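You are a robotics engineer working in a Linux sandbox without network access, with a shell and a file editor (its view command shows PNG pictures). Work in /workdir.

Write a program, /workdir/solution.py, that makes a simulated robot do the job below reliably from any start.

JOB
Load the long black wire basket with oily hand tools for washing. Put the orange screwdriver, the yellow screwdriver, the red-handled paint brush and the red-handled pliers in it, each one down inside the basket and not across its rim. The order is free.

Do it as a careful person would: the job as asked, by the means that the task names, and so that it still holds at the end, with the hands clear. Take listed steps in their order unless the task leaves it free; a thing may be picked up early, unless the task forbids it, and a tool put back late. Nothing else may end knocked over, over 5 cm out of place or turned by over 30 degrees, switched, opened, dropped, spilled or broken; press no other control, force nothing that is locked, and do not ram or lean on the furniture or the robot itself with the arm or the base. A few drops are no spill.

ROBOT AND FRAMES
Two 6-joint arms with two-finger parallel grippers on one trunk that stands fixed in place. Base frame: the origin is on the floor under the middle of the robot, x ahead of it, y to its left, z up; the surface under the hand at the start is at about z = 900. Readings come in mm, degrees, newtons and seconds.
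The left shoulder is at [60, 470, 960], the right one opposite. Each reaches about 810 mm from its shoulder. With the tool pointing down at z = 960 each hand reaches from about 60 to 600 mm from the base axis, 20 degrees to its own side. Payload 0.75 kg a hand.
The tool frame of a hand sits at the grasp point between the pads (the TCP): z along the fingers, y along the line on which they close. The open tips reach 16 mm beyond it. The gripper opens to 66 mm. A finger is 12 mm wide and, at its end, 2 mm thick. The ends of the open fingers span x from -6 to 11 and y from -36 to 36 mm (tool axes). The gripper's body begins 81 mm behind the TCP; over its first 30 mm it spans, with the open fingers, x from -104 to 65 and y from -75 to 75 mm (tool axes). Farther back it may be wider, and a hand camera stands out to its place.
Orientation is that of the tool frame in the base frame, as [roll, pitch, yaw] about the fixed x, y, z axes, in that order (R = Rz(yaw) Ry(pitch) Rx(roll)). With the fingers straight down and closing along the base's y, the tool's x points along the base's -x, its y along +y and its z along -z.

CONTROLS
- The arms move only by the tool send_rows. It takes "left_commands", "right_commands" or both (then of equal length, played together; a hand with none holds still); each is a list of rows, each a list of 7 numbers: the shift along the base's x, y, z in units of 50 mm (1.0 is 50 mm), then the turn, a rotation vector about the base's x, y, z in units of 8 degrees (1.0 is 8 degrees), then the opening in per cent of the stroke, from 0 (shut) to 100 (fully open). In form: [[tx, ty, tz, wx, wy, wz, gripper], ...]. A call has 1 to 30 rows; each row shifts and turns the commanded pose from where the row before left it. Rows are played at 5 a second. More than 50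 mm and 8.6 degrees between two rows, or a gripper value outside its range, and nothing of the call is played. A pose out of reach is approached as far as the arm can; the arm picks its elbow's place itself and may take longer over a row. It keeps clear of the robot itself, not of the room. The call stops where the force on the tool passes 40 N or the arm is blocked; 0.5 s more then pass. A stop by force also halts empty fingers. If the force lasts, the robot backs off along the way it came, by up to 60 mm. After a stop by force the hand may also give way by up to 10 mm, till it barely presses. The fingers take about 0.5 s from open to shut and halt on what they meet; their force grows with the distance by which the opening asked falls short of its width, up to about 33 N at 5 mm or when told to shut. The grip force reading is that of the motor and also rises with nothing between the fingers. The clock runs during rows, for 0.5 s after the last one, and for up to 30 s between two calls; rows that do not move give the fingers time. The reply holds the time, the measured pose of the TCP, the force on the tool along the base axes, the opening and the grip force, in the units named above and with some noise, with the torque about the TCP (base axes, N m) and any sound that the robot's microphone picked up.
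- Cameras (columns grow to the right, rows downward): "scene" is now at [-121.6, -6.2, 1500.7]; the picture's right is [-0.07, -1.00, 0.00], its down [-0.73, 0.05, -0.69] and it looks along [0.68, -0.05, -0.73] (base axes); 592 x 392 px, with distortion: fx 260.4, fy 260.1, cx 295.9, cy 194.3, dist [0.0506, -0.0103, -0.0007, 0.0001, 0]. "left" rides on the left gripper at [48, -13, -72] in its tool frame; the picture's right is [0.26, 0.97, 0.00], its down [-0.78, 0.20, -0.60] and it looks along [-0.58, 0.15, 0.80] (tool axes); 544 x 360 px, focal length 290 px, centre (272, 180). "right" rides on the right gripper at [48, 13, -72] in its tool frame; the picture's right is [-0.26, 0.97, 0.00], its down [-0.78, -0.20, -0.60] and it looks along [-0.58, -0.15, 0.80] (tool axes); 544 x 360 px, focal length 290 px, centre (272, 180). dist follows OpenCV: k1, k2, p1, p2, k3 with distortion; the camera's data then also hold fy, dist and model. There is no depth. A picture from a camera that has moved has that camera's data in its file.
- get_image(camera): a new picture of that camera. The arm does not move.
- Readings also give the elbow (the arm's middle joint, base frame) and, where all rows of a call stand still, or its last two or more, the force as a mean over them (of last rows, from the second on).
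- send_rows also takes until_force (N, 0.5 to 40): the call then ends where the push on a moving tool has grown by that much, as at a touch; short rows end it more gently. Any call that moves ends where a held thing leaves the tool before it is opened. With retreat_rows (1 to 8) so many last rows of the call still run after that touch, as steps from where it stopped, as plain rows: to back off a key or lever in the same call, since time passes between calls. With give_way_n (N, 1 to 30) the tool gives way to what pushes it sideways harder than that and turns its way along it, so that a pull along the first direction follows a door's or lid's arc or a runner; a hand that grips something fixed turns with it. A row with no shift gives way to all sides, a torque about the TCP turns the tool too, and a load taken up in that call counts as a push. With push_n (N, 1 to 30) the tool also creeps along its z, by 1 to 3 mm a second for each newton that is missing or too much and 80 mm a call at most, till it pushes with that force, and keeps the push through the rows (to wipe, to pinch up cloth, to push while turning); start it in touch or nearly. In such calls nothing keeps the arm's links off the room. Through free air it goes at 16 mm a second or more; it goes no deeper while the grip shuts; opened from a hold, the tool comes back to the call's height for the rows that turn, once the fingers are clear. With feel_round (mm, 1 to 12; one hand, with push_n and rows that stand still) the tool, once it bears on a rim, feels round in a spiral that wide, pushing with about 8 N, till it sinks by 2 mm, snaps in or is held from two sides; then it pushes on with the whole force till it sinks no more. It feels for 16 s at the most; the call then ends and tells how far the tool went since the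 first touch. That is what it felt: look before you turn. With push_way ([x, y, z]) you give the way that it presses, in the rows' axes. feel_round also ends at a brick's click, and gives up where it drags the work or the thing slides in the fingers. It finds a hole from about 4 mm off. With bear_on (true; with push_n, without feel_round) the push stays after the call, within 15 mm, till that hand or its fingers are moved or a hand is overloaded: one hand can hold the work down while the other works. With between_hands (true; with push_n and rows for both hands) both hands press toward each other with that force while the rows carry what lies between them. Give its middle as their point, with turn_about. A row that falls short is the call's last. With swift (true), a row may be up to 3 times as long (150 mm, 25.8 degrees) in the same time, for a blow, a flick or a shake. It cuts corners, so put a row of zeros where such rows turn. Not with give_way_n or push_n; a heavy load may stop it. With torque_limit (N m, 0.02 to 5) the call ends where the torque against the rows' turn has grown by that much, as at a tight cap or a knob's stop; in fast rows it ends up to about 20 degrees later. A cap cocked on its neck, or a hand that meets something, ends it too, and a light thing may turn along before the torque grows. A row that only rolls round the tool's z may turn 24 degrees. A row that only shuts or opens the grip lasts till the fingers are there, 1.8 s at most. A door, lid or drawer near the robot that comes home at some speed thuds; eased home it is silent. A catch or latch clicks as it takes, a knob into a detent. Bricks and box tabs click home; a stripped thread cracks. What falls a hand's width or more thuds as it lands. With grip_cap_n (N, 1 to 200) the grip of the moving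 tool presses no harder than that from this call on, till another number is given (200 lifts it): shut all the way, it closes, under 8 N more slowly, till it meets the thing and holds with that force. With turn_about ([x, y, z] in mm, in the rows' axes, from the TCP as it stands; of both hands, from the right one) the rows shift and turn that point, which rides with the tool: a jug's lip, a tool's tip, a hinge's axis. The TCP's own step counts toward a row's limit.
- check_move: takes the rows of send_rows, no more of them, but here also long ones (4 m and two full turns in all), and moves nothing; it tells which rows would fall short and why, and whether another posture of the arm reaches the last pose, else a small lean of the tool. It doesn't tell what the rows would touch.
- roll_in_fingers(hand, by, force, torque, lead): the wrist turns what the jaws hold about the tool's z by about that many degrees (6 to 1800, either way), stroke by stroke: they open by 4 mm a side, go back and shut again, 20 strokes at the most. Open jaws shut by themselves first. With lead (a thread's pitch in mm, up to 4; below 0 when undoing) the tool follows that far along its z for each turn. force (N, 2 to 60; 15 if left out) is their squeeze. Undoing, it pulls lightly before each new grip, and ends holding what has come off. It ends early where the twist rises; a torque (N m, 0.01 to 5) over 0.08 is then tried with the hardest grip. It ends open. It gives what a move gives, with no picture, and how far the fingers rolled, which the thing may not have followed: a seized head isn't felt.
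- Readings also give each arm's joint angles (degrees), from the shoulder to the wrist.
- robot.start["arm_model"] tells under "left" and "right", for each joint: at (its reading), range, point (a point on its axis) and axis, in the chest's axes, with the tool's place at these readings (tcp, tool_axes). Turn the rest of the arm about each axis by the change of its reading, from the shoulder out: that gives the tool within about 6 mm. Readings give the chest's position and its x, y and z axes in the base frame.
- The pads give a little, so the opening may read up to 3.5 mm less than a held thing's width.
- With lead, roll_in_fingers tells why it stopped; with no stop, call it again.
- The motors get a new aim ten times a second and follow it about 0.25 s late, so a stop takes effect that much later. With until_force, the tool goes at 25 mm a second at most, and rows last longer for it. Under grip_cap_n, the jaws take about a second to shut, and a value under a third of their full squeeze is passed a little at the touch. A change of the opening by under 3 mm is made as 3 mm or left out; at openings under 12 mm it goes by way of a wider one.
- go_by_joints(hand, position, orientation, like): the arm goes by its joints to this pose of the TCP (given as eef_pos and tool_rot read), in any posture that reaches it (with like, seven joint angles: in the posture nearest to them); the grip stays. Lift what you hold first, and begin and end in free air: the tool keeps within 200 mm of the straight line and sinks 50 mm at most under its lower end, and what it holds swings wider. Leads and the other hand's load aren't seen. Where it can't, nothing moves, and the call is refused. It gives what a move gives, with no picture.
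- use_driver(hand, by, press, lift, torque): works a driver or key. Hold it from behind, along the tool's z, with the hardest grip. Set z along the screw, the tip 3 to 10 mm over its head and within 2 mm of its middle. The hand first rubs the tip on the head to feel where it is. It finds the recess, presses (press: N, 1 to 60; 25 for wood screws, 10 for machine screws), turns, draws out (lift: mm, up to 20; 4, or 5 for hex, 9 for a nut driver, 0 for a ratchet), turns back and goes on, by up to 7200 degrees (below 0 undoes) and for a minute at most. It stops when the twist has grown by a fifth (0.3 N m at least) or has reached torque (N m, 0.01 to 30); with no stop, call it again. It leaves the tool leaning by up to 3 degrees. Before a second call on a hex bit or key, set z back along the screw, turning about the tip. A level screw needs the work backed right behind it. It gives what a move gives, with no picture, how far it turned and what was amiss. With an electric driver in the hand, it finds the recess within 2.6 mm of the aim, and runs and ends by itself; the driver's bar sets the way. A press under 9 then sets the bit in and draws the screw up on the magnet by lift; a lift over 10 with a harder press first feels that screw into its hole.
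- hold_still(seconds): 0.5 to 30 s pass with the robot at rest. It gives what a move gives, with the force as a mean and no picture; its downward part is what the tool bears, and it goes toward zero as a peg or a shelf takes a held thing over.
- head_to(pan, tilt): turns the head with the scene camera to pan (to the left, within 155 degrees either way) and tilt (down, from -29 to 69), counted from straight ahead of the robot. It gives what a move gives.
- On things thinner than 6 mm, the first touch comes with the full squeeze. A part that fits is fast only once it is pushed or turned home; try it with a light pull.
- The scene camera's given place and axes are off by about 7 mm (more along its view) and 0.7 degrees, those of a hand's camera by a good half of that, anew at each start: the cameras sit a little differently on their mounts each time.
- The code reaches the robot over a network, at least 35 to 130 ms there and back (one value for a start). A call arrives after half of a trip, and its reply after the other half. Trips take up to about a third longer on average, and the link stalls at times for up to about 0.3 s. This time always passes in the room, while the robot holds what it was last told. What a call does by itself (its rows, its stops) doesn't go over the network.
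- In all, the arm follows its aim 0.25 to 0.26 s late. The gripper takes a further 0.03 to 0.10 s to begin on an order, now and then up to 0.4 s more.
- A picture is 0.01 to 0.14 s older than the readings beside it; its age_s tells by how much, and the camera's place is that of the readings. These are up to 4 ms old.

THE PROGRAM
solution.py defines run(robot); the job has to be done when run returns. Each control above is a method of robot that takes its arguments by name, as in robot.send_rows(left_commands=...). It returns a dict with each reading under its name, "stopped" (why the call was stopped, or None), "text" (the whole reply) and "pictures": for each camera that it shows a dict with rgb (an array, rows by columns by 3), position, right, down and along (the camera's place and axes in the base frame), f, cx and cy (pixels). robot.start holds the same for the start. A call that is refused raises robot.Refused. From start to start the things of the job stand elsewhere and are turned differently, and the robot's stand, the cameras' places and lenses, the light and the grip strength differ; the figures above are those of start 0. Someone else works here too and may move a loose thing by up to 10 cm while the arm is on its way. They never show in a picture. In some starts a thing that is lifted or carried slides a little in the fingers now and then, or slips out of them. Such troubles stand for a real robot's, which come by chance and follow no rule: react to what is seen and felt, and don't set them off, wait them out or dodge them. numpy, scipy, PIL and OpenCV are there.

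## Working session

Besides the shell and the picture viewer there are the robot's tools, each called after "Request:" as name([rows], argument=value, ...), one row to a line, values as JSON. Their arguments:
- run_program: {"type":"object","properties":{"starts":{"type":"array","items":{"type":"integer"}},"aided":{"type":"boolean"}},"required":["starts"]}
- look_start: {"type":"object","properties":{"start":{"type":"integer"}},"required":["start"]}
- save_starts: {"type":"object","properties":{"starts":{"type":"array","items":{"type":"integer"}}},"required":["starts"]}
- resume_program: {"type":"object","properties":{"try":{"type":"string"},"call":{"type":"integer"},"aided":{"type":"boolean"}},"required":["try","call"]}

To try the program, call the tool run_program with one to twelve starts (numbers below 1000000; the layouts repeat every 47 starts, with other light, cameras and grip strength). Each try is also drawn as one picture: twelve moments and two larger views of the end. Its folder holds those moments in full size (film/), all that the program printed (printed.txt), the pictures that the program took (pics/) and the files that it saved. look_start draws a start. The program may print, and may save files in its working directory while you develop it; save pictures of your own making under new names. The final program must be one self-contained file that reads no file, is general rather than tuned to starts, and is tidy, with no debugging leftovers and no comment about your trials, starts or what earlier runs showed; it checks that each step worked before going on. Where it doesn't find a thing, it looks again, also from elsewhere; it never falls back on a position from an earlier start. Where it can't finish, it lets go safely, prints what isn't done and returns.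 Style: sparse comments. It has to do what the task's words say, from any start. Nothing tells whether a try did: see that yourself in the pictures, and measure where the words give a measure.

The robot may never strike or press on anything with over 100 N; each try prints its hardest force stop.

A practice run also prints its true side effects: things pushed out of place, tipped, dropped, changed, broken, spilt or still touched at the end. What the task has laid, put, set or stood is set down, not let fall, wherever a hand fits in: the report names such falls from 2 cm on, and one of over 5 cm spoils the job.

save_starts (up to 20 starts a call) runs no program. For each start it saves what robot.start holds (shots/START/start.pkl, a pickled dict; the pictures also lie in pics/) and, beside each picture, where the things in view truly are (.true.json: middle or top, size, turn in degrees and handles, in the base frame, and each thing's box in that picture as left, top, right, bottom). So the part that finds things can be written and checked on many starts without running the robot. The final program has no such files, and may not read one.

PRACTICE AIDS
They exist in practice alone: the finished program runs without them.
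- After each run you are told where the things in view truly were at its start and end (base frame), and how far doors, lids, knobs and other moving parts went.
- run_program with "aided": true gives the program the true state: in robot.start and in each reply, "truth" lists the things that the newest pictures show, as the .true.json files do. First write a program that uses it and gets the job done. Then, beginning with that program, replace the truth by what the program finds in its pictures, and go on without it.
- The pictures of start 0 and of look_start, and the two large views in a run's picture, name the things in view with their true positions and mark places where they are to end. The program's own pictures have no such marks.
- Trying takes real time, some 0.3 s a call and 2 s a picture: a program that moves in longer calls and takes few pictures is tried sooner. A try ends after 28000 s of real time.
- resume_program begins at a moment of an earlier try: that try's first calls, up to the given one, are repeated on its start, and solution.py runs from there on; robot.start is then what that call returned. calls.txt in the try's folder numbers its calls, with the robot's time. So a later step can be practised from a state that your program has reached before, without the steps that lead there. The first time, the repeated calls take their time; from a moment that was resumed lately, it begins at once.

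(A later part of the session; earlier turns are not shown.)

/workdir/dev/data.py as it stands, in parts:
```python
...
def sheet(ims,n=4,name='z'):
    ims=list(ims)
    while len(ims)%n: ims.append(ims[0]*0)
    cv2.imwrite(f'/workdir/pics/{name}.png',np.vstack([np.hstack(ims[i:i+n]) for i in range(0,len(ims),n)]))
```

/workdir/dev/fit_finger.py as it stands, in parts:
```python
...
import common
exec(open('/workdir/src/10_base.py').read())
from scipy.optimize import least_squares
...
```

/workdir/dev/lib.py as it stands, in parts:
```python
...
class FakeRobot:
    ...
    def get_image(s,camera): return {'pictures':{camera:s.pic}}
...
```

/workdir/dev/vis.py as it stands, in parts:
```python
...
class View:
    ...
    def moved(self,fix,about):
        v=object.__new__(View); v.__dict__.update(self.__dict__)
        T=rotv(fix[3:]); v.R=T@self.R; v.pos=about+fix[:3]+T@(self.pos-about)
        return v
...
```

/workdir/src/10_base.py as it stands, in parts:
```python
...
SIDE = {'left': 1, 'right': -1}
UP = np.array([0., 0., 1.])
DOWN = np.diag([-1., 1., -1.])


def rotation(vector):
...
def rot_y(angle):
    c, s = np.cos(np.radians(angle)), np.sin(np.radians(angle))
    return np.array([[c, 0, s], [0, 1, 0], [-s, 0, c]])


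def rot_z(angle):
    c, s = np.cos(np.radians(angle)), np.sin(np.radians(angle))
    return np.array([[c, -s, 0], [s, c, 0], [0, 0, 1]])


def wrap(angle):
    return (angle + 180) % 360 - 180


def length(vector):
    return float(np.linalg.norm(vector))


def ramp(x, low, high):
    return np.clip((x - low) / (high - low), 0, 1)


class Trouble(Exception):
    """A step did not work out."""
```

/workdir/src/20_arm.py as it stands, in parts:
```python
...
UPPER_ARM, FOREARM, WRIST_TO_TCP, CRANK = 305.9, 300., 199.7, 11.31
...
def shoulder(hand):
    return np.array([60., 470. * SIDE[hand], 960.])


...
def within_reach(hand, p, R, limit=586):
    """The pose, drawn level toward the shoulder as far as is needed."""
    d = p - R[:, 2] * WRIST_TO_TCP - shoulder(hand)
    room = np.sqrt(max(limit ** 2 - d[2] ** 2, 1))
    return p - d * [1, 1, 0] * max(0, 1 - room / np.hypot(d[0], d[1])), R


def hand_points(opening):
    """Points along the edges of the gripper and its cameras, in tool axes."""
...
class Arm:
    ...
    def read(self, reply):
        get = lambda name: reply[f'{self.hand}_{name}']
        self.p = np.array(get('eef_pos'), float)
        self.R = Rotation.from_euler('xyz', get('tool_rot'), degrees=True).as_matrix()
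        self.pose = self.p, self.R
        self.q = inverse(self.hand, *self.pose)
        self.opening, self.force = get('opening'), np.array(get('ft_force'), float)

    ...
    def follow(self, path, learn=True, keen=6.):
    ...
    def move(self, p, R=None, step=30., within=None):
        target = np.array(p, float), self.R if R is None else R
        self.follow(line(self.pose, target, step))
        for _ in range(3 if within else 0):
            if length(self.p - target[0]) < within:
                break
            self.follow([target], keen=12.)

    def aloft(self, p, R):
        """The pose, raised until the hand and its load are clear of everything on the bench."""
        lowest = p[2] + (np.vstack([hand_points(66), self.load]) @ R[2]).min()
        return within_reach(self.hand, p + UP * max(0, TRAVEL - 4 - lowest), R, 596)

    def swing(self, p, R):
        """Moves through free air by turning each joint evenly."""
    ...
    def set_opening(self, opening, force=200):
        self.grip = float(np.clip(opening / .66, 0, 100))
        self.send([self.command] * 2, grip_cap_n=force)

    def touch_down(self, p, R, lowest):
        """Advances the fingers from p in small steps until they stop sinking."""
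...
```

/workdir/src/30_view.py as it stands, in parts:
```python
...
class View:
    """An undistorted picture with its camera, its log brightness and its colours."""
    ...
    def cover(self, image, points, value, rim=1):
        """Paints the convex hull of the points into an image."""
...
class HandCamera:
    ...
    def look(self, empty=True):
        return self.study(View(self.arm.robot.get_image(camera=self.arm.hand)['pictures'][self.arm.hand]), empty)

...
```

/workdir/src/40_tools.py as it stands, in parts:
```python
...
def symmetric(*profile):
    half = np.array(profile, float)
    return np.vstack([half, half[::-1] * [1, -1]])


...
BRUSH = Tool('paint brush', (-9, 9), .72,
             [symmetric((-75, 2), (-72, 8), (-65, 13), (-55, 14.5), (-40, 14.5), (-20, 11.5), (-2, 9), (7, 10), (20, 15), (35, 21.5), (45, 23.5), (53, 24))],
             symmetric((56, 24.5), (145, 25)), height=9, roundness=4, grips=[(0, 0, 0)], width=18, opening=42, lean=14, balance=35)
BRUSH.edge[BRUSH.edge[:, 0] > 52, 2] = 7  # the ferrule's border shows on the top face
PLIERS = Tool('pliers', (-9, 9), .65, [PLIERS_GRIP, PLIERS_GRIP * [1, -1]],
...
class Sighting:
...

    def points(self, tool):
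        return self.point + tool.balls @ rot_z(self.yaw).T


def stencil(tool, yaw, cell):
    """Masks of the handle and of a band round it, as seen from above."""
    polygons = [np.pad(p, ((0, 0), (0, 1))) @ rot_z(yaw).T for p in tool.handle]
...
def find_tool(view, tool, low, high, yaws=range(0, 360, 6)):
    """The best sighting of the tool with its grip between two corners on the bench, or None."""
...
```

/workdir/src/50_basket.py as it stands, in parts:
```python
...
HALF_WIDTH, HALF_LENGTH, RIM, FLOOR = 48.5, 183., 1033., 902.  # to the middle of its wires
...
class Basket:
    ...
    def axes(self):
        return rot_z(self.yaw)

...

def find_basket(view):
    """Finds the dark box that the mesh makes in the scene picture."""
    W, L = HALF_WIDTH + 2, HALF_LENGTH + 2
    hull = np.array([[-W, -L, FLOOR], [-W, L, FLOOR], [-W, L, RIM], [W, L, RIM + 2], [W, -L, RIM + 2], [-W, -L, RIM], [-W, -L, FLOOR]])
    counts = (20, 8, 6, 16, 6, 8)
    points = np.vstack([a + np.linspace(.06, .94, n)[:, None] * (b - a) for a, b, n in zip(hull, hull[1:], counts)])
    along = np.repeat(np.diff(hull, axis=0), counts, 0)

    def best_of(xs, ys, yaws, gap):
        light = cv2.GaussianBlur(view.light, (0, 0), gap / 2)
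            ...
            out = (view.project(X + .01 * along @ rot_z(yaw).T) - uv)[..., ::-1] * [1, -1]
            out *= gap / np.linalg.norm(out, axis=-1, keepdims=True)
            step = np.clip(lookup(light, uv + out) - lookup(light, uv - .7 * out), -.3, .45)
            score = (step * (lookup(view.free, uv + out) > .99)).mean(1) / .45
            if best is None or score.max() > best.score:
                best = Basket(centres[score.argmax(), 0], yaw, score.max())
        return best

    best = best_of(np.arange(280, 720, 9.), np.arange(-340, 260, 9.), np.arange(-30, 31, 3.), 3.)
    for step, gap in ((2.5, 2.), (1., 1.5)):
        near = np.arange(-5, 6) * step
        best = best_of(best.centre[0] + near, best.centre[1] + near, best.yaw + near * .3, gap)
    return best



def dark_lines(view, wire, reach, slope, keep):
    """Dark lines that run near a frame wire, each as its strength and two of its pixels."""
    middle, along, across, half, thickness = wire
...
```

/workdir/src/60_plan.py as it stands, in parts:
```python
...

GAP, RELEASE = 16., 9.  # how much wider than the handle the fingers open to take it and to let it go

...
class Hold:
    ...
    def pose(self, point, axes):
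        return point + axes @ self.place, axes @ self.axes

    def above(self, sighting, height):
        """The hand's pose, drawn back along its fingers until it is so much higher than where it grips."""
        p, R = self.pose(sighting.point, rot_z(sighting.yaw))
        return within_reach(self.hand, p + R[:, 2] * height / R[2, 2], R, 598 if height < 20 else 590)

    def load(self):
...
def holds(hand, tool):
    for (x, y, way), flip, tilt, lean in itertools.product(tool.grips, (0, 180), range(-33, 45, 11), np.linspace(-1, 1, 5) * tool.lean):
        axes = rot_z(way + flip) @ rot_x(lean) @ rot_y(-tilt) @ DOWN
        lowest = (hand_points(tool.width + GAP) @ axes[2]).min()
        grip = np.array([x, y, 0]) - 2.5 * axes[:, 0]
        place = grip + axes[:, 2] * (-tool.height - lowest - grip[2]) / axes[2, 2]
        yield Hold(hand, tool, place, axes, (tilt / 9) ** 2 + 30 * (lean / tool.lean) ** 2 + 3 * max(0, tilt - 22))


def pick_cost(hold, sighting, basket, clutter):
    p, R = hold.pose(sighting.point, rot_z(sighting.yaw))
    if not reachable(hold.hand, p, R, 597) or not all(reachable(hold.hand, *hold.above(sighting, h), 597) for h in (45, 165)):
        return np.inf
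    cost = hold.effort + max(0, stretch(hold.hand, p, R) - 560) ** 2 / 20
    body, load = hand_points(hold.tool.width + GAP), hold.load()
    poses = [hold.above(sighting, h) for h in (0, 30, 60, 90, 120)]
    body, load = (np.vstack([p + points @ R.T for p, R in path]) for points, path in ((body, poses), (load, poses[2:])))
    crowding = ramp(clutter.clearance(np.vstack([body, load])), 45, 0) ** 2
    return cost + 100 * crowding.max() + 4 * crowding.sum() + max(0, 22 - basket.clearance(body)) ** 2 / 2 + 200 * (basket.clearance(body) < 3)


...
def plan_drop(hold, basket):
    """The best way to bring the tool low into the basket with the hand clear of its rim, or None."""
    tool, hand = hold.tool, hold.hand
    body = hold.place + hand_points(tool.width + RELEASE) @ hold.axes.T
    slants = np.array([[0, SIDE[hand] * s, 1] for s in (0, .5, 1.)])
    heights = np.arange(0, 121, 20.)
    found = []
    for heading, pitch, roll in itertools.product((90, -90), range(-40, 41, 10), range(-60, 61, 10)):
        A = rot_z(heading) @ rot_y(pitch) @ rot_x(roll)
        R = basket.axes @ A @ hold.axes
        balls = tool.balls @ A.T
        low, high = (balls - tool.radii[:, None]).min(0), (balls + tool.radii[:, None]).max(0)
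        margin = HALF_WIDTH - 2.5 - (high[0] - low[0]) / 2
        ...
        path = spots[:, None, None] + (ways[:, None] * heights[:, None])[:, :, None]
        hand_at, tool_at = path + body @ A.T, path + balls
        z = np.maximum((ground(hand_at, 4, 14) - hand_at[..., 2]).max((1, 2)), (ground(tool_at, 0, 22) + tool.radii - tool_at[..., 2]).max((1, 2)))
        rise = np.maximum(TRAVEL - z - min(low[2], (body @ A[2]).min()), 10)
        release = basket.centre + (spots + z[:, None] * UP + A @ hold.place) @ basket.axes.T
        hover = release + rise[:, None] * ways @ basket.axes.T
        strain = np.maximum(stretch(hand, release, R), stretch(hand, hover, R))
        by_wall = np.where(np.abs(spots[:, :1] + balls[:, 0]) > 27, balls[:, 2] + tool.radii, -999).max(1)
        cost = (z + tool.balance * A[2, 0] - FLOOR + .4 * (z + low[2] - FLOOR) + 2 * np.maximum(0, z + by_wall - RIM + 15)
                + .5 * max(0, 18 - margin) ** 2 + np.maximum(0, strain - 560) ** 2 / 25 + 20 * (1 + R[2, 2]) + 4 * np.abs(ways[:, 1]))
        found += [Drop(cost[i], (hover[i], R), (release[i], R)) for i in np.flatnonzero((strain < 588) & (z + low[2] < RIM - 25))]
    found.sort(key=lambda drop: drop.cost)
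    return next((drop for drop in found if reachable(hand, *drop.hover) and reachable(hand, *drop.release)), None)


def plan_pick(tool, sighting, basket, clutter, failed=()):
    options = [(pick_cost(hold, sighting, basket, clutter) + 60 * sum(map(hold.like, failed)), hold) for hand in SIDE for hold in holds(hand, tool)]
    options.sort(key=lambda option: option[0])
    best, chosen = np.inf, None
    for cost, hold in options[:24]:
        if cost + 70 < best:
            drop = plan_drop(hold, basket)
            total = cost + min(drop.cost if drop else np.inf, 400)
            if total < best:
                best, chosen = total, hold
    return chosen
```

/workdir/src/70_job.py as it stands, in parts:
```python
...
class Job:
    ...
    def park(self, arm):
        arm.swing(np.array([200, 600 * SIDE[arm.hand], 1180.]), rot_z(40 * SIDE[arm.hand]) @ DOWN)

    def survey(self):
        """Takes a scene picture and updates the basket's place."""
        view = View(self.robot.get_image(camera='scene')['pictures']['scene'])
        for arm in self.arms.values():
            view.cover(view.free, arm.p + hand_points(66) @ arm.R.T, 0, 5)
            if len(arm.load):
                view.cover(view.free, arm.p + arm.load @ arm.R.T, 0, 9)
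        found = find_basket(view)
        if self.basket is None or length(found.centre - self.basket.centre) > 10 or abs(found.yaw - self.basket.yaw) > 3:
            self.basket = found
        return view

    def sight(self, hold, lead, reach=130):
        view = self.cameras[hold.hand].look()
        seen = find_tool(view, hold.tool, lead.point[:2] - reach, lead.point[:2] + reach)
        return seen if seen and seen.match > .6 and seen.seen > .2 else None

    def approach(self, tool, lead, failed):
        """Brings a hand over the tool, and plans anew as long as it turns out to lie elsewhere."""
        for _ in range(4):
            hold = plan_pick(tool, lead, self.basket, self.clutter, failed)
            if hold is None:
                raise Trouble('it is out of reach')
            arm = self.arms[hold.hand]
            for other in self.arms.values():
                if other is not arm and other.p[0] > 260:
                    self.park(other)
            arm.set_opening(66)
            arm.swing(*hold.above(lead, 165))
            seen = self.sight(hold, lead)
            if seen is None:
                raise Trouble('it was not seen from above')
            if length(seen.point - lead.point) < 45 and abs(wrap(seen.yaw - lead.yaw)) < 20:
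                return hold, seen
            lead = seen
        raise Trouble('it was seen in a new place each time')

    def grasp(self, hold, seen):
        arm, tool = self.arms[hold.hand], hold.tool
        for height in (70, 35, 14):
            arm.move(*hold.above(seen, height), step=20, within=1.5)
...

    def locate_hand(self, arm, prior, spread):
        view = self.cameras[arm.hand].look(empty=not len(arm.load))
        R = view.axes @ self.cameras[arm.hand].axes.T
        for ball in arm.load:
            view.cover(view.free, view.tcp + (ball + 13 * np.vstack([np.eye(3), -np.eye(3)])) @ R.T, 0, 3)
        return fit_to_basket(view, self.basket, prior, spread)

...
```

View /workdir/pics/z.png

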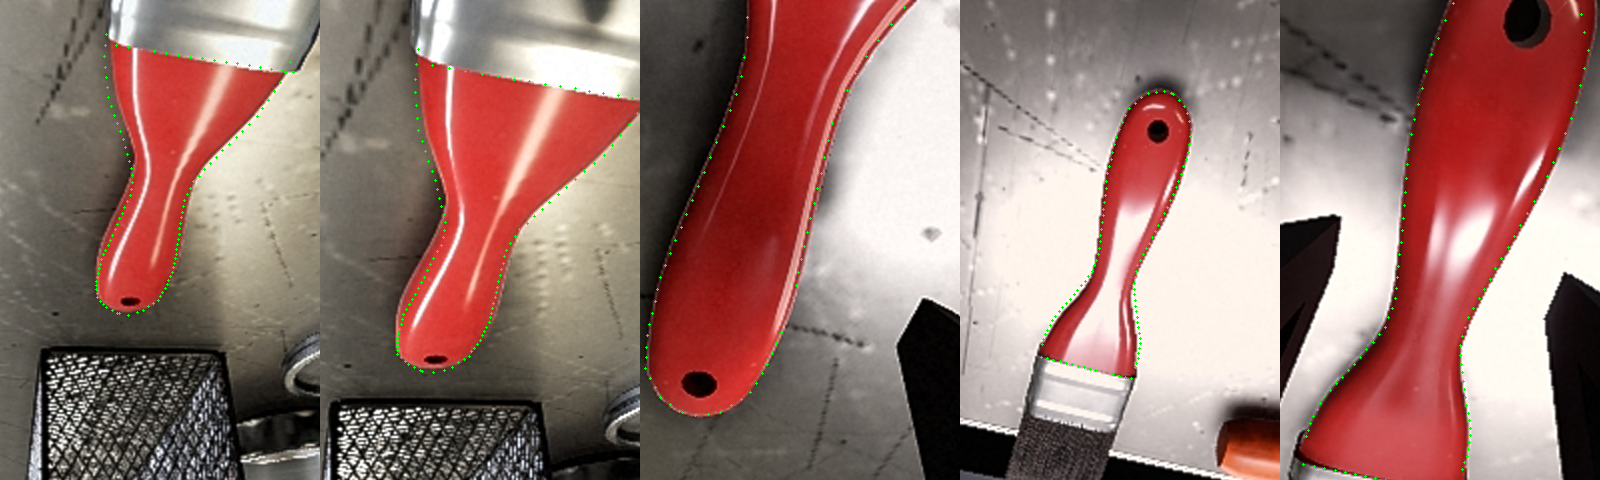

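```bash
cd /workdir && python3 - <<'E'
p='src/40_tools.py'; s=open(p).read()
s=s.replace("symmetric((-75, 2), (-72, 8), (-65, 13), (-55, 14.5), (-40, 14.5), (-20, 11.5), (-2, 9), (7, 10), (20, 15), (35, 21.5), (45, 23.5), (53, 24))","symmetric((-75, 2), (-72, 8.5), (-65, 13.5), (-55, 15.3), (-40, 15.3), (-20, 12.2), (-2, 9.3), (7, 10), (20, 14.7), (35, 20.8), (45, 22.7), (51, 23))")
s=s.replace("BRUSH.edge[:, 0] > 52","BRUSH.edge[:, 0] > 50.5")
s=s.replace('''    def points(self, tool):
        return self.point + tool.balls @ rot_z(self.yaw).T
''','''    def points(self, tool):
        return self.point + tool.balls @ rot_z(self.yaw).T

    def middle(self, tool):
        return self.point + rot_z(self.yaw) @ tool.edge.mean(0)
''')
open(p,'w').write(s)

p='src/10_base.py'; s=open(p).read()
s=s.replace("DOWN = np.diag([-1., 1., -1.])\n","DOWN = np.diag([-1., 1., -1.])\nSTAR = np.vstack([np.eye(3), -np.eye(3)])\n")
open(p,'w').write(s)

p='src/20_arm.py'; s=open(p).read()
s=s.replace('''    def aloft(self''','''    def parts(self):
        """Clouds of points whose hulls hold the hand, the two links and the load."""
        base, wrist = shoulder(self.hand), self.p - self.R[:, 2] * WRIST_TO_TCP
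        elbow = base + rot_z(-SIDE[self.hand] * self.q[0]) @ rot_y(self.q[1] + CRANK)[:, 2] * UPPER_ARM
        links = [np.vstack([a + 65 * STAR, b + 65 * STAR]) for a, b in ((base, elbow), (elbow, wrist))]
        return links + [self.p + (points[:, None] + 12 * STAR).reshape(-1, 3) @ self.R.T for points in (hand_points(self.opening), self.load)]

    def aloft(self''')
open(p,'w').write(s)

p='src/50_basket.py'; s=open(p).read()
s=s.replace('''def find_basket(view):
    """Finds the dark box that the mesh makes in the scene picture."""''','''def find_basket(view, last=None):
    """Finds the dark box that the mesh makes in the scene picture; gives back the last find unless it has clearly moved."""''')
s=s.replace('''    best = best_of(np.arange(280, 720, 9.), np.arange(-340, 260, 9.), np.arange(-30, 31, 3.), 3.)
''','''    centre, span = (np.array([500, -40]), (220, 300)) if last is None else (last.centre, (130, 130))
    best = best_of(*(centre[i] + np.arange(-span[i], span[i], 9.) for i in range(2)), np.arange(-30, 31, 3.), 3.)
''')
s=s.replace('''best.yaw + near * .3, gap)
    return best
''','''best.yaw + near * .3, gap)
    if last is not None:
        stayed = best_of(last.centre[0] + 2 * near / 5, last.centre[1] + 2 * near / 5, [last.yaw], 1.5)
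        if stayed.score > .75 * best.score or best.score < .25:
            return last
    return best
''')
open(p,'w').write(s)

p='src/60_plan.py'; s=open(p).read()
s=s.replace("GAP, RELEASE = 16., 9.  # how much wider than the handle the fingers open to take it and to let it go","RELEASE = 9.  # how much wider than the handle the fingers open to let it go")
s=s.replace('''        """The hand's pose, drawn back along its fingers until it is so much higher than where it grips."""
        p, R = self.pose(sighting.point, rot_z(sighting.yaw))
        return within_reach(self.hand, p + R[:, 2] * height / R[2, 2], R, 598 if height < 20 else 590)
''','''        """The hand's pose so much above the grip: drawn back along its fingers and, higher up, to where its camera sees more."""
        p, R = self.pose(sighting.point, rot_z(sighting.yaw))
        way = R[:, 2] * height / R[2, 2] + R[:, 0] * [1, 1, 0] * 50 * ramp(height, 60, 165)
        return within_reach(self.hand, p + way, R, 598 if height < 20 else 590)

    def lifted(self, pose, height):
        p, R = pose
        return within_reach(self.hand, p + R[:, 2] * height / R[2, 2], R, 592)
''')
s=s.replace("hand_points(tool.width + GAP) @ axes[2]","hand_points(tool.opening) @ axes[2]")
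s=s.replace('''    body, load = hand_points(hold.tool.width + GAP), hold.load()
    poses = [hold.above(sighting, h) for h in (0, 30, 60, 90, 120)]
    body, load = (np.vstack([p + points @ R.T for p, R in path]) for points, path in ((body, poses), (load, poses[2:])))
''','''    down, up = [hold.above(sighting, h) for h in (0, 30, 60, 90, 120)], [hold.lifted((p, R), h) for h in (60, 90, 120)]
    body, load = (np.vstack([p + points @ R.T for p, R in path]) for points, path in ((hand_points(hold.tool.opening), down + up), (hold.load(), up)))
''')
s=s.replace(".4 * (z + low[2] - FLOOR)",".7 * (z + low[2] - FLOOR)").replace("for s in (0, .5, 1.)","for s in (0, .6, 1.2)")
s=s.replace("if cost + 70 < best","if cost + 100 < best")
open(p,'w').write(s)

p='src/70_job.py'; s=open(p).read()
a=s.index("    def survey"); b=s.index("    def locate_hand")
s=s[:a]+'''    def survey(self):
        """Takes a scene picture and updates the basket's place."""
        view = View(self.robot.get_image(camera='scene')['pictures']['scene'])
        for arm in self.arms.values():
            for part in arm.parts():
                view.cover(view.free, part, 0)
        self.basket = find_basket(view, self.basket)
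        return view

    def sight(self, hold, lead, reach, yaws=range(0, 360, 6)):
        view = self.cameras[hold.hand].look()
        seen = find_tool(view, hold.tool, lead.point[:2] - reach, lead.point[:2] + reach, yaws)
        return seen if seen and seen.match > .5 and seen.seen > .15 else None

    def approach(self, tool, lead, failed):
        """Brings a hand over the tool, and plans anew as long as things turn out to lie elsewhere."""
        for _ in range(5):
            basket = self.basket
            hold = plan_pick(tool, lead, basket, self.clutter, failed)
            if hold is None:
                raise Trouble('it is out of reach')
            arm = self.arms[hold.hand]
            for other in self.arms.values():
                if other is not arm and other.p[0] > 260:
                    self.park(other)
            arm.set_opening(66)
            arm.swing(*hold.above(lead, 165))
            self.survey()
            seen = self.sight(hold, lead, 170)
            if seen is None:
                raise Trouble('it was not seen from above')
            offset = seen.middle(tool) - lead.middle(tool)
            if length(offset) < 45 and abs(wrap(seen.yaw - lead.yaw)) < 20 and self.basket is basket:
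                return hold, seen
            lead = replace(seen, point=seen.point - offset * (length(offset) < 45))
        raise Trouble('it was seen in a new place each time')

    def grasp(self, hold, seen):
        arm, tool = self.arms[hold.hand], hold.tool
        arm.set_opening(tool.opening)
        for height in (85, 45, 22):
            arm.move(*hold.above(seen, height), step=20 if height > 50 else 10, within=1.5)
            seen = self.sight(hold, seen, 30, seen.yaw + np.arange(-12, 13, 4))
            if seen is None:
                raise Trouble('it is no longer under the hand')
        p, R = hold.above(seen, 12)
        arm.move(p, R, step=6, within=1.)
        arm.touch_down(p, R, p[2] - 40)
        view = self.cameras[arm.hand].look()
        if abs(hold.axes[2, 1]) > .05:
            arm.set_opening(tool.width + 9)
            arm.touch_down(arm.p, R, arm.p[2] - 25)
        elif tool.height > 15:
            arm.move(*hold.lifted(arm.pose, 4))
        arm.set_opening(0)
        arm.set_opening(0)
        if abs(arm.opening - tool.width + 1) > 6:
            raise Trouble(f'the fingers shut to {arm.opening:.0f} mm')
        arm.load = hold.load()
        arm.follow([hold.lifted(arm.pose, h) for h in np.cumsum([4, 6, 8, 10, 12, 15, 18, 20, 20, 20, 20])])

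'''+s[b:]
s=s.replace("13 * np.vstack([np.eye(3), -np.eye(3)])","15 * STAR")
open(p,'w').write(s)
E
./mk.sh src/*.py dev/devlib.py
```

```text
(no output)
```

Request:
run_program(starts=[0,12,13,25], aided=true)

```text
start 0: the program ran to its end; ended at 330 s after 245 calls; force stops 0; side effects: none; picture: runs/013_start0/film.png
truly, at the start (base frame, mm): orange screwdriver middle [261.0, 33.0, 920.0], turned 96.0 degrees; mesh basket top [445.0, -80.0, 905.0], turned -90.0 degrees; yellow screwdriver middle [323.0, -393.0, 913.0], turned -100.0 degrees; paint brush middle [426.0, 271.0, 908.0], turned 91.0 degrees; ring pliers middle [599.0, -441.0, 906.0], turned 94.0 degrees; hex key middle [404.0, -434.0, 902.0], turned -175.0 degrees; shift solenoid middle [472.0, -660.0, 1011.0], turned -158.0 degrees; shift solenoid middle [486.0, -692.0, 1011.0], turned -158.0 degrees; shift solenoid middle [496.0, -720.0, 1011.0], turned -158.0 degrees; shift solenoid middle [506.0, -751.0, 1011.0], turned -158.0 degrees; valve body middle [454.0, -775.0, 1010.0], turned -158.0 degrees; clutch drum middle [421.0, -759.0, 940.0], turned -90.0 degrees; pliers handle middle [609.0, -393.0, 906.0], turned to -0.0 degrees (shut 0.0, open 24.0); shift solenoid middle [518.0, -782.0, 1011.0], turned -158.0 degrees; funnel middle [580.0, 240.0, 962.0], turned -90.0 degrees; spacer sleeve middle [609.0, -323.0, 903.0], turned -90.0 degrees
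truly, at the end (base frame, mm): orange screwdriver middle [263.0, 31.0, 920.0], turned 96.0 degrees; mesh basket top [445.0, -80.0, 905.0], turned -90.0 degrees; yellow screwdriver middle [410.0, -83.0, 914.0], turned 99.0 degrees; paint brush middle [441.0, -47.0, 912.0], turned 93.0 degrees; ring pliers middle [469.0, -96.0, 917.0], turned -176.0 degrees; shift solenoid middle [472.0, -660.0, 1011.0], turned -158.0 degrees; shift solenoid middle [486.0, -692.0, 1011.0], turned -158.0 degrees; valve body middle [454.0, -775.0, 1010.0], turned -158.0 degrees; clutch drum middle [421.0, -759.0, 940.0], turned -90.0 degrees; shift solenoid middle [496.0, -720.0, 1011.0], turned -158.0 degrees; shift solenoid middle [506.0, -751.0, 1011.0], turned -158.0 degrees; shift solenoid middle [518.0, -782.0, 1011.0], turned -158.0 degrees
truly, parts that move: pliers handle turns from 0 (shut) to 24 (open) degrees: -0 at the start, -0 to 5.3 on the way, 5.3 at the end; bath heat key slides from 0 (shut) to 2 (open) mm: -0 at the start, -0 to -0 on the way, -0 at the end; bath start key slides from 0 (shut) to 2 (open) mm: -0 at the start, -0 to -0 on the way, -0 at the end; pump hub bush slides from 0 (shut) to 15 (open) mm: 0 at the start, 0 to 0 on the way, 0 at the end; test key slides from 0 (shut) to 2 (open) mm: -0 at the start, -0 to -0 on the way, -0 at the end; tester on key slides from 0 (shut) to 2 (open) mm: -0 at the start, -0 to -0 on the way, -0 at the end
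orange screwdriver: the fingers shut to 26 mm
orange screwdriver: the fingers shut to 27 mm

start 12: the program ran to its end; ended at 276 s after 197 calls; force stops 0; side effects: none; picture: runs/013_start12/film.png
truly, at the start (base frame, mm): orange screwdriver middle [292.0, 17.0, 920.0], turned -60.0 degrees; yellow screwdriver middle [351.0, -386.0, 913.0], turned 85.0 degrees; paint brush middle [325.0, 400.0, 908.0], turned 120.0 degrees; ring pliers middle [762.0, -379.0, 906.0], turned 73.0 degrees; shift solenoid middle [472.0, -610.0, 1011.0], turned -158.0 degrees; hex key middle [404.0, -384.0, 902.0], turned -175.0 degrees; shift solenoid middle [486.0, -642.0, 1011.0], turned -158.0 degrees; shift solenoid middle [496.0, -670.0, 1011.0], turned -158.0 degrees; valve body middle [454.0, -725.0, 1010.0], turned -158.0 degrees; shift solenoid middle [506.0, -701.0, 1011.0], turned -158.0 degrees; clutch drum middle [421.0, -709.0, 940.0], turned -90.0 degrees; shift solenoid middle [518.0, -732.0, 1011.0], turned -158.0 degrees; funnel middle [580.0, 290.0, 962.0], turned -90.0 degrees
truly, at the end (base frame, mm): orange screwdriver middle [469.0, 8.0, 924.0], turned 84.0 degrees; mesh basket top [450.0, -32.0, 905.0], turned -91.0 degrees; yellow screwdriver middle [449.0, 44.0, 949.0], turned -100.0 degrees; paint brush middle [469.0, -72.0, 944.0], turned 91.0 degrees; ring pliers middle [762.0, -379.0, 906.0], turned 73.0 degrees; shift solenoid middle [472.0, -610.0, 1011.0], turned -158.0 degrees; shift solenoid middle [486.0, -642.0, 1011.0], turned -158.0 degrees; valve body middle [454.0, -725.0, 1010.0], turned -158.0 degrees; clutch drum middle [421.0, -709.0, 940.0], turned -90.0 degrees; shift solenoid middle [496.0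, -670.0, 1011.0], turned -158.0 degrees; shift solenoid middle [506.0, -701.0, 1011.0], turned -158.0 degrees; shift solenoid middle [518.0, -732.0, 1011.0], turned -158.0 degrees; shift solenoid middle [536.0, -788.0, 1011.0], turned -158.0 degrees
truly, parts that move: pliers handle turns from 0 (shut) to 24 (open) degrees: -0 at the start, -0 to -0 on the way, -0 at the end; bath heat key slides from 0 (shut) to 2 (open) mm: -0 at the start, -0 to -0 on the way, -0 at the end; test key slides from 0 (shut) to 2 (open) mm: -0 at the start, -0 to -0 on the way, -0 at the end; tester on key slides from 0 (shut) to 2 (open) mm: -0 at the start, -0 to -0 on the way, -0 at the end
yellow screwdriver: it was not seen from above
pliers: it is out of reach
pliers: it is out of reach

start 13: the program ran to its end; ended at 283 s after 208 calls; force stops 0; side effects: none; picture: runs/013_start13/film.png
truly, at the start (base frame, mm): orange screwdriver middle [389.0, -15.0, 920.0], turned -84.0 degrees; mesh basket top [495.0, -80.0, 905.0], turned -90.0 degrees; yellow screwdriver middle [334.0, -347.0, 913.0], turned 97.0 degrees; paint brush middle [462.0, 262.0, 908.0], turned 57.0 degrees; ring pliers middle [539.0, -525.0, 906.0], turned -77.0 degrees; hex key middle [454.0, -434.0, 902.0], turned -175.0 degrees; shift solenoid middle [522.0, -660.0, 1011.0], turned -158.0 degrees; shift solenoid middle [536.0, -692.0, 1011.0], turned -158.0 degrees; pliers handle middle [538.0, -575.0, 906.0], turned to -0.0 degrees (shut 0.0, open 24.0); shift solenoid middle [546.0, -720.0, 1011.0], turned -158.0 degrees; clutch drum middle [471.0, -759.0, 940.0], turned -90.0 degrees; valve body middle [504.0, -775.0, 1010.0], turned -158.0 degrees; shift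 solenoid middle [556.0, -751.0, 1011.0], turned -158.0 degrees; shift solenoid middle [568.0, -782.0, 1011.0], turned -158.0 degrees
truly, at the end (base frame, mm): orange screwdriver middle [389.0, -15.0, 920.0], turned -84.0 degrees; yellow screwdriver middle [529.0, -103.0, 920.0], turned 86.0 degrees; paint brush middle [512.0, -12.0, 912.0], turned -91.0 degrees; ring pliers middle [485.0, -119.0, 922.0], turned -17.0 degrees; shift solenoid middle [522.0, -660.0, 1011.0], turned -158.0 degrees; shift solenoid middle [536.0, -692.0, 1011.0], turned -158.0 degrees; clutch drum middle [471.0, -759.0, 940.0], turned -90.0 degrees; valve body middle [504.0, -775.0, 1010.0], turned -158.0 degrees; hex key middle [454.0, -434.0, 902.0], turned -175.0 degrees; shift solenoid middle [546.0, -720.0, 1011.0], turned -158.0 degrees; shift solenoid middle [556.0, -751.0, 1011.0], turned -158.0 degrees
truly, parts that move: pliers handle turns from 0 (shut) to 24 (open) degrees: -0 at the start, -0 to 2.1 on the way, 2.1 at the end; tester on key slides from 0 (shut) to 2 (open) mm: -0 at the start, -0 to -0 on the way, -0 at the end; test key slides from 0 (shut) to 2 (open) mm: -0 at the start, -0 to -0 on the way, -0 at the end
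orange screwdriver: it was not seen from above
orange screwdriver: it was not seen from above
paint brush: it is no longer under the hand

start 25: the program ran to its end; ended at 305 s after 241 calls; force stops 0; side effects: none; picture: runs/013_start25/film.png
truly, at the start (base frame, mm): orange screwdriver middle [360.0, -49.0, 920.0], turned -90.0 degrees; mesh basket top [453.0, 33.0, 905.0], turned -88.0 degrees; yellow screwdriver middle [377.0, -323.0, 913.0], turned 160.0 degrees; paint brush middle [326.0, 262.0, 908.0], turned -90.0 degrees; ring pliers middle [546.0, -530.0, 906.0], turned -58.0 degrees; hex key middle [454.0, -434.0, 902.0], turned -175.0 degrees; shift solenoid middle [522.0, -660.0, 1011.0], turned -158.0 degrees; shift solenoid middle [536.0, -692.0, 1011.0], turned -158.0 degrees; pliers handle middle [560.0, -578.0, 906.0], turned to -0.0 degrees (shut 0.0, open 24.0); shift solenoid middle [546.0, -720.0, 1011.0], turned -158.0 degrees; clutch drum middle [471.0, -759.0, 940.0], turned -90.0 degrees; valve body middle [504.0, -775.0, 1010.0], turned -158.0 degrees; shift solenoid middle [556.0, -751.0, 1011.0], turned -158.0 degrees; shift solenoid middle [568.0, -782.0, 1011.0], turned -158.0 degrees
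truly, at the end (base frame, mm): orange screwdriver middle [367.0, -48.0, 920.0], turned -84.0 degrees; mesh basket top [453.0, 33.0, 905.0], turned -88.0 degrees; yellow screwdriver middle [490.0, 37.0, 914.0], turned 84.0 degrees; paint brush middle [450.0, 13.0, 912.0], turned 92.0 degrees; ring pliers middle [469.0, -2.0, 929.0], turned -165.0 degrees; shift solenoid middle [522.0, -660.0, 1011.0], turned -158.0 degrees; shift solenoid middle [536.0, -692.0, 1011.0], turned -158.0 degrees; clutch drum middle [471.0, -759.0, 940.0], turned -90.0 degrees; valve body middle [504.0, -775.0, 1010.0], turned -158.0 degrees; shift solenoid middle [546.0, -720.0, 1011.0], turned -158.0 degrees; shift solenoid middle [556.0, -751.0, 1011.0], turned -158.0 degrees
truly, parts that move: pliers handle turns from 0 (shut) to 24 (open) degrees: -0 at the start, -0 to 3.4 on the way, 3.3 at the end; pump hub bush slides from 0 (shut) to 15 (open) mm: 0 at the start, 0 to 0 on the way, 0 at the end; test key slides from 0 (shut) to 2 (open) mm: -0 at the start, -0 to -0 on the way, -0 at the end; tester on key slides from 0 (shut) to 2 (open) mm: -0 at the start, -0 to -0 on the way, -0 at the end
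orange screwdriver: the fingers shut to 33 mm
orange screwdriver: the fingers shut to 33 mm
```

```bash
cd /workdir && for s in 0 12 13 25; do echo == $s; grep -v find_basket runs/013_start$s/notes.txt | grep -E "plan_pick|sight -|touch|grasp|put_in|STOP" | cut -c1-170; done; cat > dev/logsheet.py <<'E'
import sys,glob,pickle,cv2,numpy as np
sys.path.insert(0,'/workdir/dev'); from data import sheet
ims=[]
for pat,sel in zip(sys.argv[1::2],sys.argv[2::2]):
  L=pickle.load(open(sorted(glob.glob(f'/workdir/runs/{pat}/log.pkl'))[0],'rb')); sel=eval(sel)
  for e in L:
    if not (sel(e) if callable(sel) else e['n'] in sel): continue
    im=e['pic']['rgb'][:,:,::-1]
    if e['kind']=='scene': im=im[50:290,115:478]
    im=cv2.resize(im,(408,270),interpolation=cv2.INTER_AREA); cv2.putText(im,'%s %d %s'%(pat.split('start')[-1],e['n'],e.get('by','')),(4,262),0,.55,(0,255,255),2); ims.append(im)
sheet(ims[:20],4)
E
```

```text
== 0
  4    6s plan_pick H(right ora t-22 l0 +) S([275.   3. 917.] 98 seen 1.00 m 0.40 f 0.56)
 31   42s touch_down - p[267.  -5. 919.] op 48.0 F[-0. -0.  4.] exp 917
 42   60s plan_pick H(right ora t-22 l0 +) S([276.   2. 917.] 97 seen 1.00 m 0.42 f 0.55)
 70   95s touch_down - p[266.  -6. 919.] op 48.0 F[ -5. -12.   0.] exp 917
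 81  113s plan_pick H(left pai t-33 l-14 -) S([436. 230. 909.] 90 seen 1.00 m 0.50 f 0.67)
104  140s touch_down - p[467. 209. 914.] op 42.1 F[-5.  3.  4.] exp 917
109  144s touch_down - p[471. 207. 912.] op 26.9 F[-11.   5.   2.] exp 900
112  149s grasp - p[ 438.  309. 1057.] op 22.2 F[-1. -2. -8.]
128  166s put_in - D(c213 [ 457.  -39. 1122.]->[ 456.  -81. 1052.] z[ 2. -8. -6.]) T([445.0, -51.0, 912.0] yaw 98 tilt 0 z [904.0, 921.0])
131  176s plan_pick H(right yel t-33 l10 +) S([ 342. -298.  912.] 82 seen 1.00 m 0.68 f 0.68)
135  185s plan_pick H(right yel t-22 l-10 +) S([ 333. -348.  912.] 260 seen 1.00 m 0.93 f 0.81)
157  215s touch_down - p[ 325. -350.  918.] op 41.7 F[-5. -1.  8.] exp 917
162  219s touch_down - p[ 325. -351.  917.] op 28.9 F[-3. -1.  5.] exp 906
165  224s grasp - p[ 307. -279. 1066.] op 17.2 F[-10. -12.  -8.]
186  251s put_in - D(c130 [ 454. -275. 1122.]->[ 457. -133. 1004.] z[  0.   0. -10.]) T([413.0, -83.0, 914.0] yaw 99 tilt 90 z [904.0, 924.0])
188  256s plan_pick H(right pli t-0 l5 -) S([ 558. -439.  907.] 199 seen 1.00 m 0.70 f 0.57)
217  287s touch_down - p[ 591. -396.  917.] op 32.4 F[ 6.  2. 10.] exp 916
222  291s touch_down - p[ 592. -396.  917.] op 22.2 F[-7. -2.  6.] exp 905
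225  296s grasp - p[ 573. -388. 1066.] op 12.1 F[ 4.  0. -9.]
243  322s put_in - D(c190 [ 463. -142. 1168.]->[ 463. -142. 1062.] z[ 8.  1. -5.]) T([469.0, -96.0, 917.0] yaw -176 tilt 164 z [897.0, 936.0])
== 12
  4    6s plan_pick H(right ora t-33 l0 +) S([251.  96. 917.] 125 seen 1.00 m 0.51 f 0.62)
  9   24s plan_pick H(right ora t11 l0 +) S([285.  44. 917.] 302 seen 1.00 m 0.82 f 0.65)
 42   64s touch_down - p[275.  45. 921.] op 48.6 F[ 3.  5. 11.] exp 923
 47   70s grasp - p[ 284.    7. 1080.] op 25.5 F[ -2.  -3. -10.]
 67   97s put_in - D(c163 [ 476. -135. 1132.]->[ 475.  -68. 1021.] z[ 2.  5. -9.]) T([463.0, 9.0, 924.0] yaw 87 tilt 3 z [900.0, 948.0])
 69  104s plan_pick H(left pai t-22 l0 -) S([352. 375. 909.] 121 seen 1.00 m 0.58 f 0.39)
 97  136s touch_down - p[339. 371. 916.] op 42.2 F[-0.  5.  8.] exp 917
101  141s grasp - p[ 304.  417. 1068.] op 22.8 F[ 3. -2. -8.]
120  164s put_in - D(c134 [ 464.   15. 1160.]->[ 466.  -66. 1025.] z[ 0. -9. -5.]) T([470.0, -76.0, 943.0] yaw 91 tilt 1 z [933.0, 954.0])
123  172s plan_pick H(right yel t-33 l-20 +) S([ 365. -486.  912.] 270 seen 1.00 m 0.64 f 0.67)
127  180s sight - 
132  191s plan_pick H(right yel t-11 l10 -) S([ 366. -436.  912.] 90 seen 1.00 m 0.62 f 0.68)
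159  222s touch_down - p[ 347. -418.  918.] op 40.7 F[-8. -1. 10.] exp 922
164  226s touch_down - p[ 348. -418.  917.] op 27.7 F[-7. -0.  8.] exp 906
167  231s grasp - p[ 379. -390. 1068.] op 16.0 F[-15.  -5.  -9.]
185  256s put_in - D(c166 [ 478.  -58. 1158.]->[ 477.   15. 1036.] z[ 2.  8. -6.]) T([449.0, 44.0, 949.0] yaw -100 tilt 21 z [902.0, 997.0])
188  265s plan_pick - S([ 759. -375.  907.] 180 seen 1.00 m 0.69 f 0.57)
193  270s plan_pick - S([ 758. -375.  907.] 180 seen 1.00 m 0.72 f 0.59)
== 13
  4    5s plan_pick H(right ora t11 l-30 +) S([395.   8. 917.] 277 seen 1.00 m 0.43 f 0.49)
  9   19s sight - 
 15   31s plan_pick H(right ora t11 l-30 +) S([394.   8. 917.] 277 seen 1.00 m 0.43 f 0.49)
 20   43s sight - 
 26   54s plan_pick H(left pai t-33 l14 +) S([446. 220. 909.] 57 seen 1.00 m 0.75 f 0.81)
 44   76s sight - 
 51   91s plan_pick H(left pai t-33 l7 +) S([420. 286. 909.] 60 seen 1.00 m 0.81 f 0.85)
 77  122s touch_down - p[416. 286. 923.] op 42.5 F[-2. -1.  6.] exp 924
 82  125s touch_down - p[416. 287. 922.] op 27.0 F[ 1. -5.  7.] exp 911
 85  130s grasp - p[ 345.  208. 1072.] op 21.8 F[-6. 11. -7.]
102  153s put_in - D(c176 [ 502.  137. 1163.]->[ 503.    2. 1051.] z[ 7. -2. -7.]) T([513.0, -13.0, 912.0] yaw -89 tilt 0 z [904.0, 921.0])
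105  161s plan_pick H(right yel t22 l0 -) S([ 334. -389.  912.] 100 seen 1.00 m 0.74 f 0.83)
129  189s touch_down - p[ 341. -391.  916.] op 43.3 F[-2. -4. 14.] exp 919
133  194s grasp - p[ 346. -454. 1066.] op 17.8 F[ -7.   2. -10.]
153  216s put_in - D(c149 [ 511. -342. 1158.]->[ 510. -183. 1026.] z[ 3. -3. -9.]) T([530.0, -104.0, 920.0] yaw 86 tilt 90 z [904.0, 936.0])
155  223s plan_pick H(right pli t-22 l0 -) S([ 578. -521.  907.] 30 seen 1.00 m 0.79 f 0.50)
184  251s touch_down - p[ 557. -565.  917.] op 31.4 F[-9.  3.  4.] exp 916
188  256s grasp - p[ 535. -516. 1069.] op 11.8 F[ 2. -0. -9.]
206  274s put_in - D(c213 [ 504. -153. 1175.]->[ 504. -153. 1074.] z[ 9. -1. -5.]) T([485.0, -119.0, 922.0] yaw -17 tilt 19 z [896.0, 948.0])
== 25
  4    5s plan_pick H(left ora t-0 l30 -) S([340. -17. 917.] 266 seen 1.00 m 0.31 f 0.43)
 30   39s touch_down - p[358. -19. 929.] op 47.5 F[-3.  2.  8.] exp 932
 35   43s touch_down - p[360. -20. 928.] op 33.4 F[ 1. -6. 10.] exp 916
 44   61s plan_pick H(left ora t-0 l30 -) S([341. -17. 917.] 272 seen 1.00 m 0.32 f 0.44)
 73   94s touch_down - p[359. -16. 930.] op 47.3 F[ 2. -9. 12.] exp 933
 78   98s touch_down - p[363. -16. 929.] op 33.2 F[-4.  8.  4.] exp 917
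 87  116s plan_pick H(left pai t-11 l0 -) S([310. 296. 909.] 270 seen 1.00 m 0.73 f 0.63)
111  142s touch_down - p[326. 296. 918.] op 41.8 F[ 2. -6. 11.] exp 917
115  147s grasp - p[ 322.  268. 1069.] op 22.0 F[-10.  10.  -9.]
137  174s put_in - D(c97 [ 431.   84. 1142.]->[ 434.   -1. 1000.] z[ 0. -7. -8.]) T([450.0, 13.0, 912.0] yaw 94 tilt 0 z [904.0, 921.0])
140  182s plan_pick H(right yel t-0 l0 +) S([ 394. -326.  912.] 159 seen 1.00 m 0.89 f 0.82)
162  207s touch_down - p[ 414. -334.  917.] op 41.8 F[ 9.  3. 12.] exp 917
166  212s grasp - p[ 414. -336. 1064.] op 15.8 F[ 1.  1. -8.]
186  232s put_in - D(c177 [ 448.  -61. 1097.]->[ 447.  -14. 1017.] z[ 3.  3. -9.]) T([488.0, 37.0, 914.0] yaw 88 tilt 90 z [904.0, 924.0])
189  240s plan_pick H(right pli t-33 l0 -) S([ 564. -493.  907.] 48 seen 1.00 m 0.57 f 0.20)
218  271s touch_down - p[ 568. -560.  912.] op 31.9 F[12.  2.  8.] exp 915
222  276s grasp - p[ 549. -474. 1062.] op 11.9 F[ 1. -2. -8.]
239  295s put_in - D(c226 [ 443.  -90. 1181.]->[ 440.  -28. 1077.] z[ 8. -2. -5.]) T([469.0, -2.0, 929.0] yaw -165 tilt 168 z [913.0, 946.0])
```

```bash
cd /workdir && python3 dev/logsheet.py 013_start0 '(32,105,110,117)' 013_start13 '(9,44,80,78)' 013_start25 '(31,74)' 013_start12 '(122,127,43,51,171,186)'; grep -B3 -A1 "sight -" runs/013_start13/notes.txt | tail -6| cut -c1-150;  for s in 0 12 13 25; do grep -E "locate|find_b" runs/013_start$s/notes.txt | awk '{if($3=="locate_hand") {sub(/ p\[.*T\(/," T(");print} }' | cut -c1-170 | awk 'NR%3!=2'; done
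```

```text
--
 31   65s sight S([452. 229. 914.] 56 seen 0.82 m 0.94 f 0.83) 
 37   71s sight S([447. 226. 918.] 55 seen 0.80 m 1.00 f 0.85) 
 39   73s sight S([447. 225. 917.] 55 seen 0.78 m 1.00 f 0.86) 
 44   76s sight - 
 51   91s find_basket B([498. -90.] 0.1 0.62) 
115  153s locate_hand [15.7 -0.5 -3.2 -0.4  1.8 -1.3] [145.8   0.   54.2   0.    0.    0.    0.    0. ] T([464.0, -6.0, 1102.0] yaw 95 tilt 20 z [1056.0, 1148.0])
123  160s locate_hand [18.3 -0.6 -3.6 -0.4  2.2 -0.9] [154.9   0.   36.9   0.    0.    0.    0.    0. ] T([444.0, -28.0, 1075.0] yaw 96 tilt 20 z [1028.0, 1121.0])
169  232s locate_hand [12.6 -3.1 -2.1 -1.1 -1.4 -2.3] [75.6  0.   6.9  0.  39.6  0.   0.   0. ] T([455.0, -234.0, 1097.0] yaw 88 tilt 23 z [1046.0, 1149.0])
179  241s locate_hand [12.5 -0.5 -4.3 -2.8 -1.8 -1.7] [142.8 117.3   6.   75.4   0.    0.    0.    0. ] T([443.0, -161.0, 1045.0] yaw 91 tilt 18 z [1001.0, 1088.0])
229  308s locate_hand [10.  -0.3  1.8 -0.2 -2.3  0.3] [  0.  122.7   0.    0.    0.    0.    0.    0. ] T([445.0, -106.0, 1140.0] yaw -58 tilt 67 z [1050.0, 1231.0])
235  312s locate_hand [10.4 -0.3  1.4 -0.2 -2.3  0.3] [  0.  122.9   0.  111.3   0.    0.    0.    0. ] T([439.0, -104.0, 1083.0] yaw -57 tilt 66 z [994.0, 1173.0])
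 51   80s locate_hand [24.2  2.4 -5.6 -1.1 -1.4  0.2] [193.7   0.   72.3   0.   32.4   0.    0.    0. ] T([476.0, -104.0, 1148.0] yaw 93 tilt 42 z [1051.0, 1245.0])
 59   87s locate_hand [20.9 -0.7 -8.  -1.8 -1.7  0.9] [167.   68.3  27.5   0.    0.    0.   10.5   0. ] T([452.0, -74.0, 1101.0] yaw 93 tilt 44 z [999.0, 1202.0])
104  146s locate_hand [0. 0. 0. 0. 0. 0.] [0. 0. 0. 0. 0. 0. 0. 0.] T([470.0, 32.0, 1128.0] yaw 86 tilt 44 z [1045.0, 1210.0])
112  154s locate_hand [ 0.  0. -0.  0. -0. -0.] [0. 0. 0. 0. 0. 0. 0. 0.] T([468.0, 0.0, 1079.0] yaw 88 tilt 21 z [1032.0, 1127.0])
171  240s locate_hand [20.3 -0.1 -4.5 -0.4 -0.4  0.7] [168.2   0.   48.4   0.    0.    0.    0.    9.5] T([481.0, -79.0, 1125.0] yaw -91 tilt 33 z [1059.0, 1190.0])
180  249s locate_hand [ 12.7  -0.2 -10.   -2.   -1.2   2.1] [171.9  72.9  24.8   0.    0.    0.    0.    0. ] T([458.0, -41.0, 1071.0] yaw -90 tilt 35 z [1002.0, 1140.0])
 89  139s locate_hand [ 0.  -8.8  0.1 -1.3 -0.  -0.3] [ 0.   0.   0.   0.   0.  46.1  0.  52.4] T([511.0, 103.0, 1122.0] yaw -93 tilt 60 z [1048.0, 1197.0])
 96  145s locate_hand [-0.4 -5.9  3.  -0.7  0.4 -0.4] [  0.    0.    0.   15.6   0.  158.9   0.   93.7] T([507.0, 62.0, 1076.0] yaw -93 tilt 59 z [1003.0, 1149.0])
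136  198s locate_hand [-1.1 -0.   0.2 -0.2  1.6  2.2] [ 0.  73.9  0.  79.3  0.   0.   0.   0. ] T([511.0, -314.0, 1120.0] yaw 95 tilt 42 z [1043.0, 1197.0])
145  205s locate_hand [  0.  -10.4   0.4  -1.8   1.9   1.4] [ 0.  85.8  0.  76.3  0.   0.  62.8  0. ] T([513.0, -239.0, 1052.0] yaw 90 tilt 43 z [974.0, 1131.0])
191  261s locate_hand [-1.6 -0.  -0.4 -0.5  0.4  1. ] [ 0.  86.8  0.   0.   0.   0.   0.   0. ] T([498.0, -131.0, 1147.0] yaw -60 tilt 65 z [1048.0, 1246.0])
199  267s locate_hand [-1.2 -0.  -1.3 -0.6 -0.5  0.4] [  0.  119.6   0.   11.7   0.    0.    0.    0. ] T([502.0, -133.0, 1093.0] yaw -62 tilt 65 z [994.0, 1191.0])
119  156s locate_hand [-20.7  -1.   -2.6  -0.1   0.7   2.3] [  0.  112.2   0.   50.8   0.    0.    0.    0. ] T([424.0, 105.0, 1116.0] yaw 100 tilt 31 z [1051.0, 1182.0])
129  164s locate_hand [-18.9  -0.9  -1.5  -0.8   3.3   3.2] [126.2  75.8   0.    9.3   0.    0.    0.    0. ] T([460.0, 65.0, 1056.0] yaw 95 tilt 33 z [988.0, 1123.0])
169  217s locate_hand [-22.7   5.5  -3.3   0.5  -1.2  -1.1] [133.3  87.3 140.4   0.   40.4   0.    0.    0. ] T([450.0, -23.0, 1104.0] yaw 94 tilt 35 z [1042.0, 1165.0])
179  225s locate_hand [-19.9   5.8  -7.   -0.1   0.2  -1.3] [103.6  83.5 142.4   0.    0.    0.    0.    0. ] T([464.0, -5.0, 1071.0] yaw 98 tilt 36 z [1008.0, 1135.0])
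225  281s locate_hand [-6.  -0.3 -1.6  0.2  1.7 -0.5] [ 0. 94.  0.  0.  0.  0.  0.  0.] T([427.0, -56.0, 1170.0] yaw -58 tilt 69 z [1062.0, 1277.0])
234  288s locate_hand [-6.9 -0.3 -1.8  0.2  1.9 -0.7] [  0.  143.7   0.    0.    0.    0.    0.    0. ] T([436.0, -25.0, 1113.0] yaw -58 tilt 70 z [1005.0, 1220.0])
```

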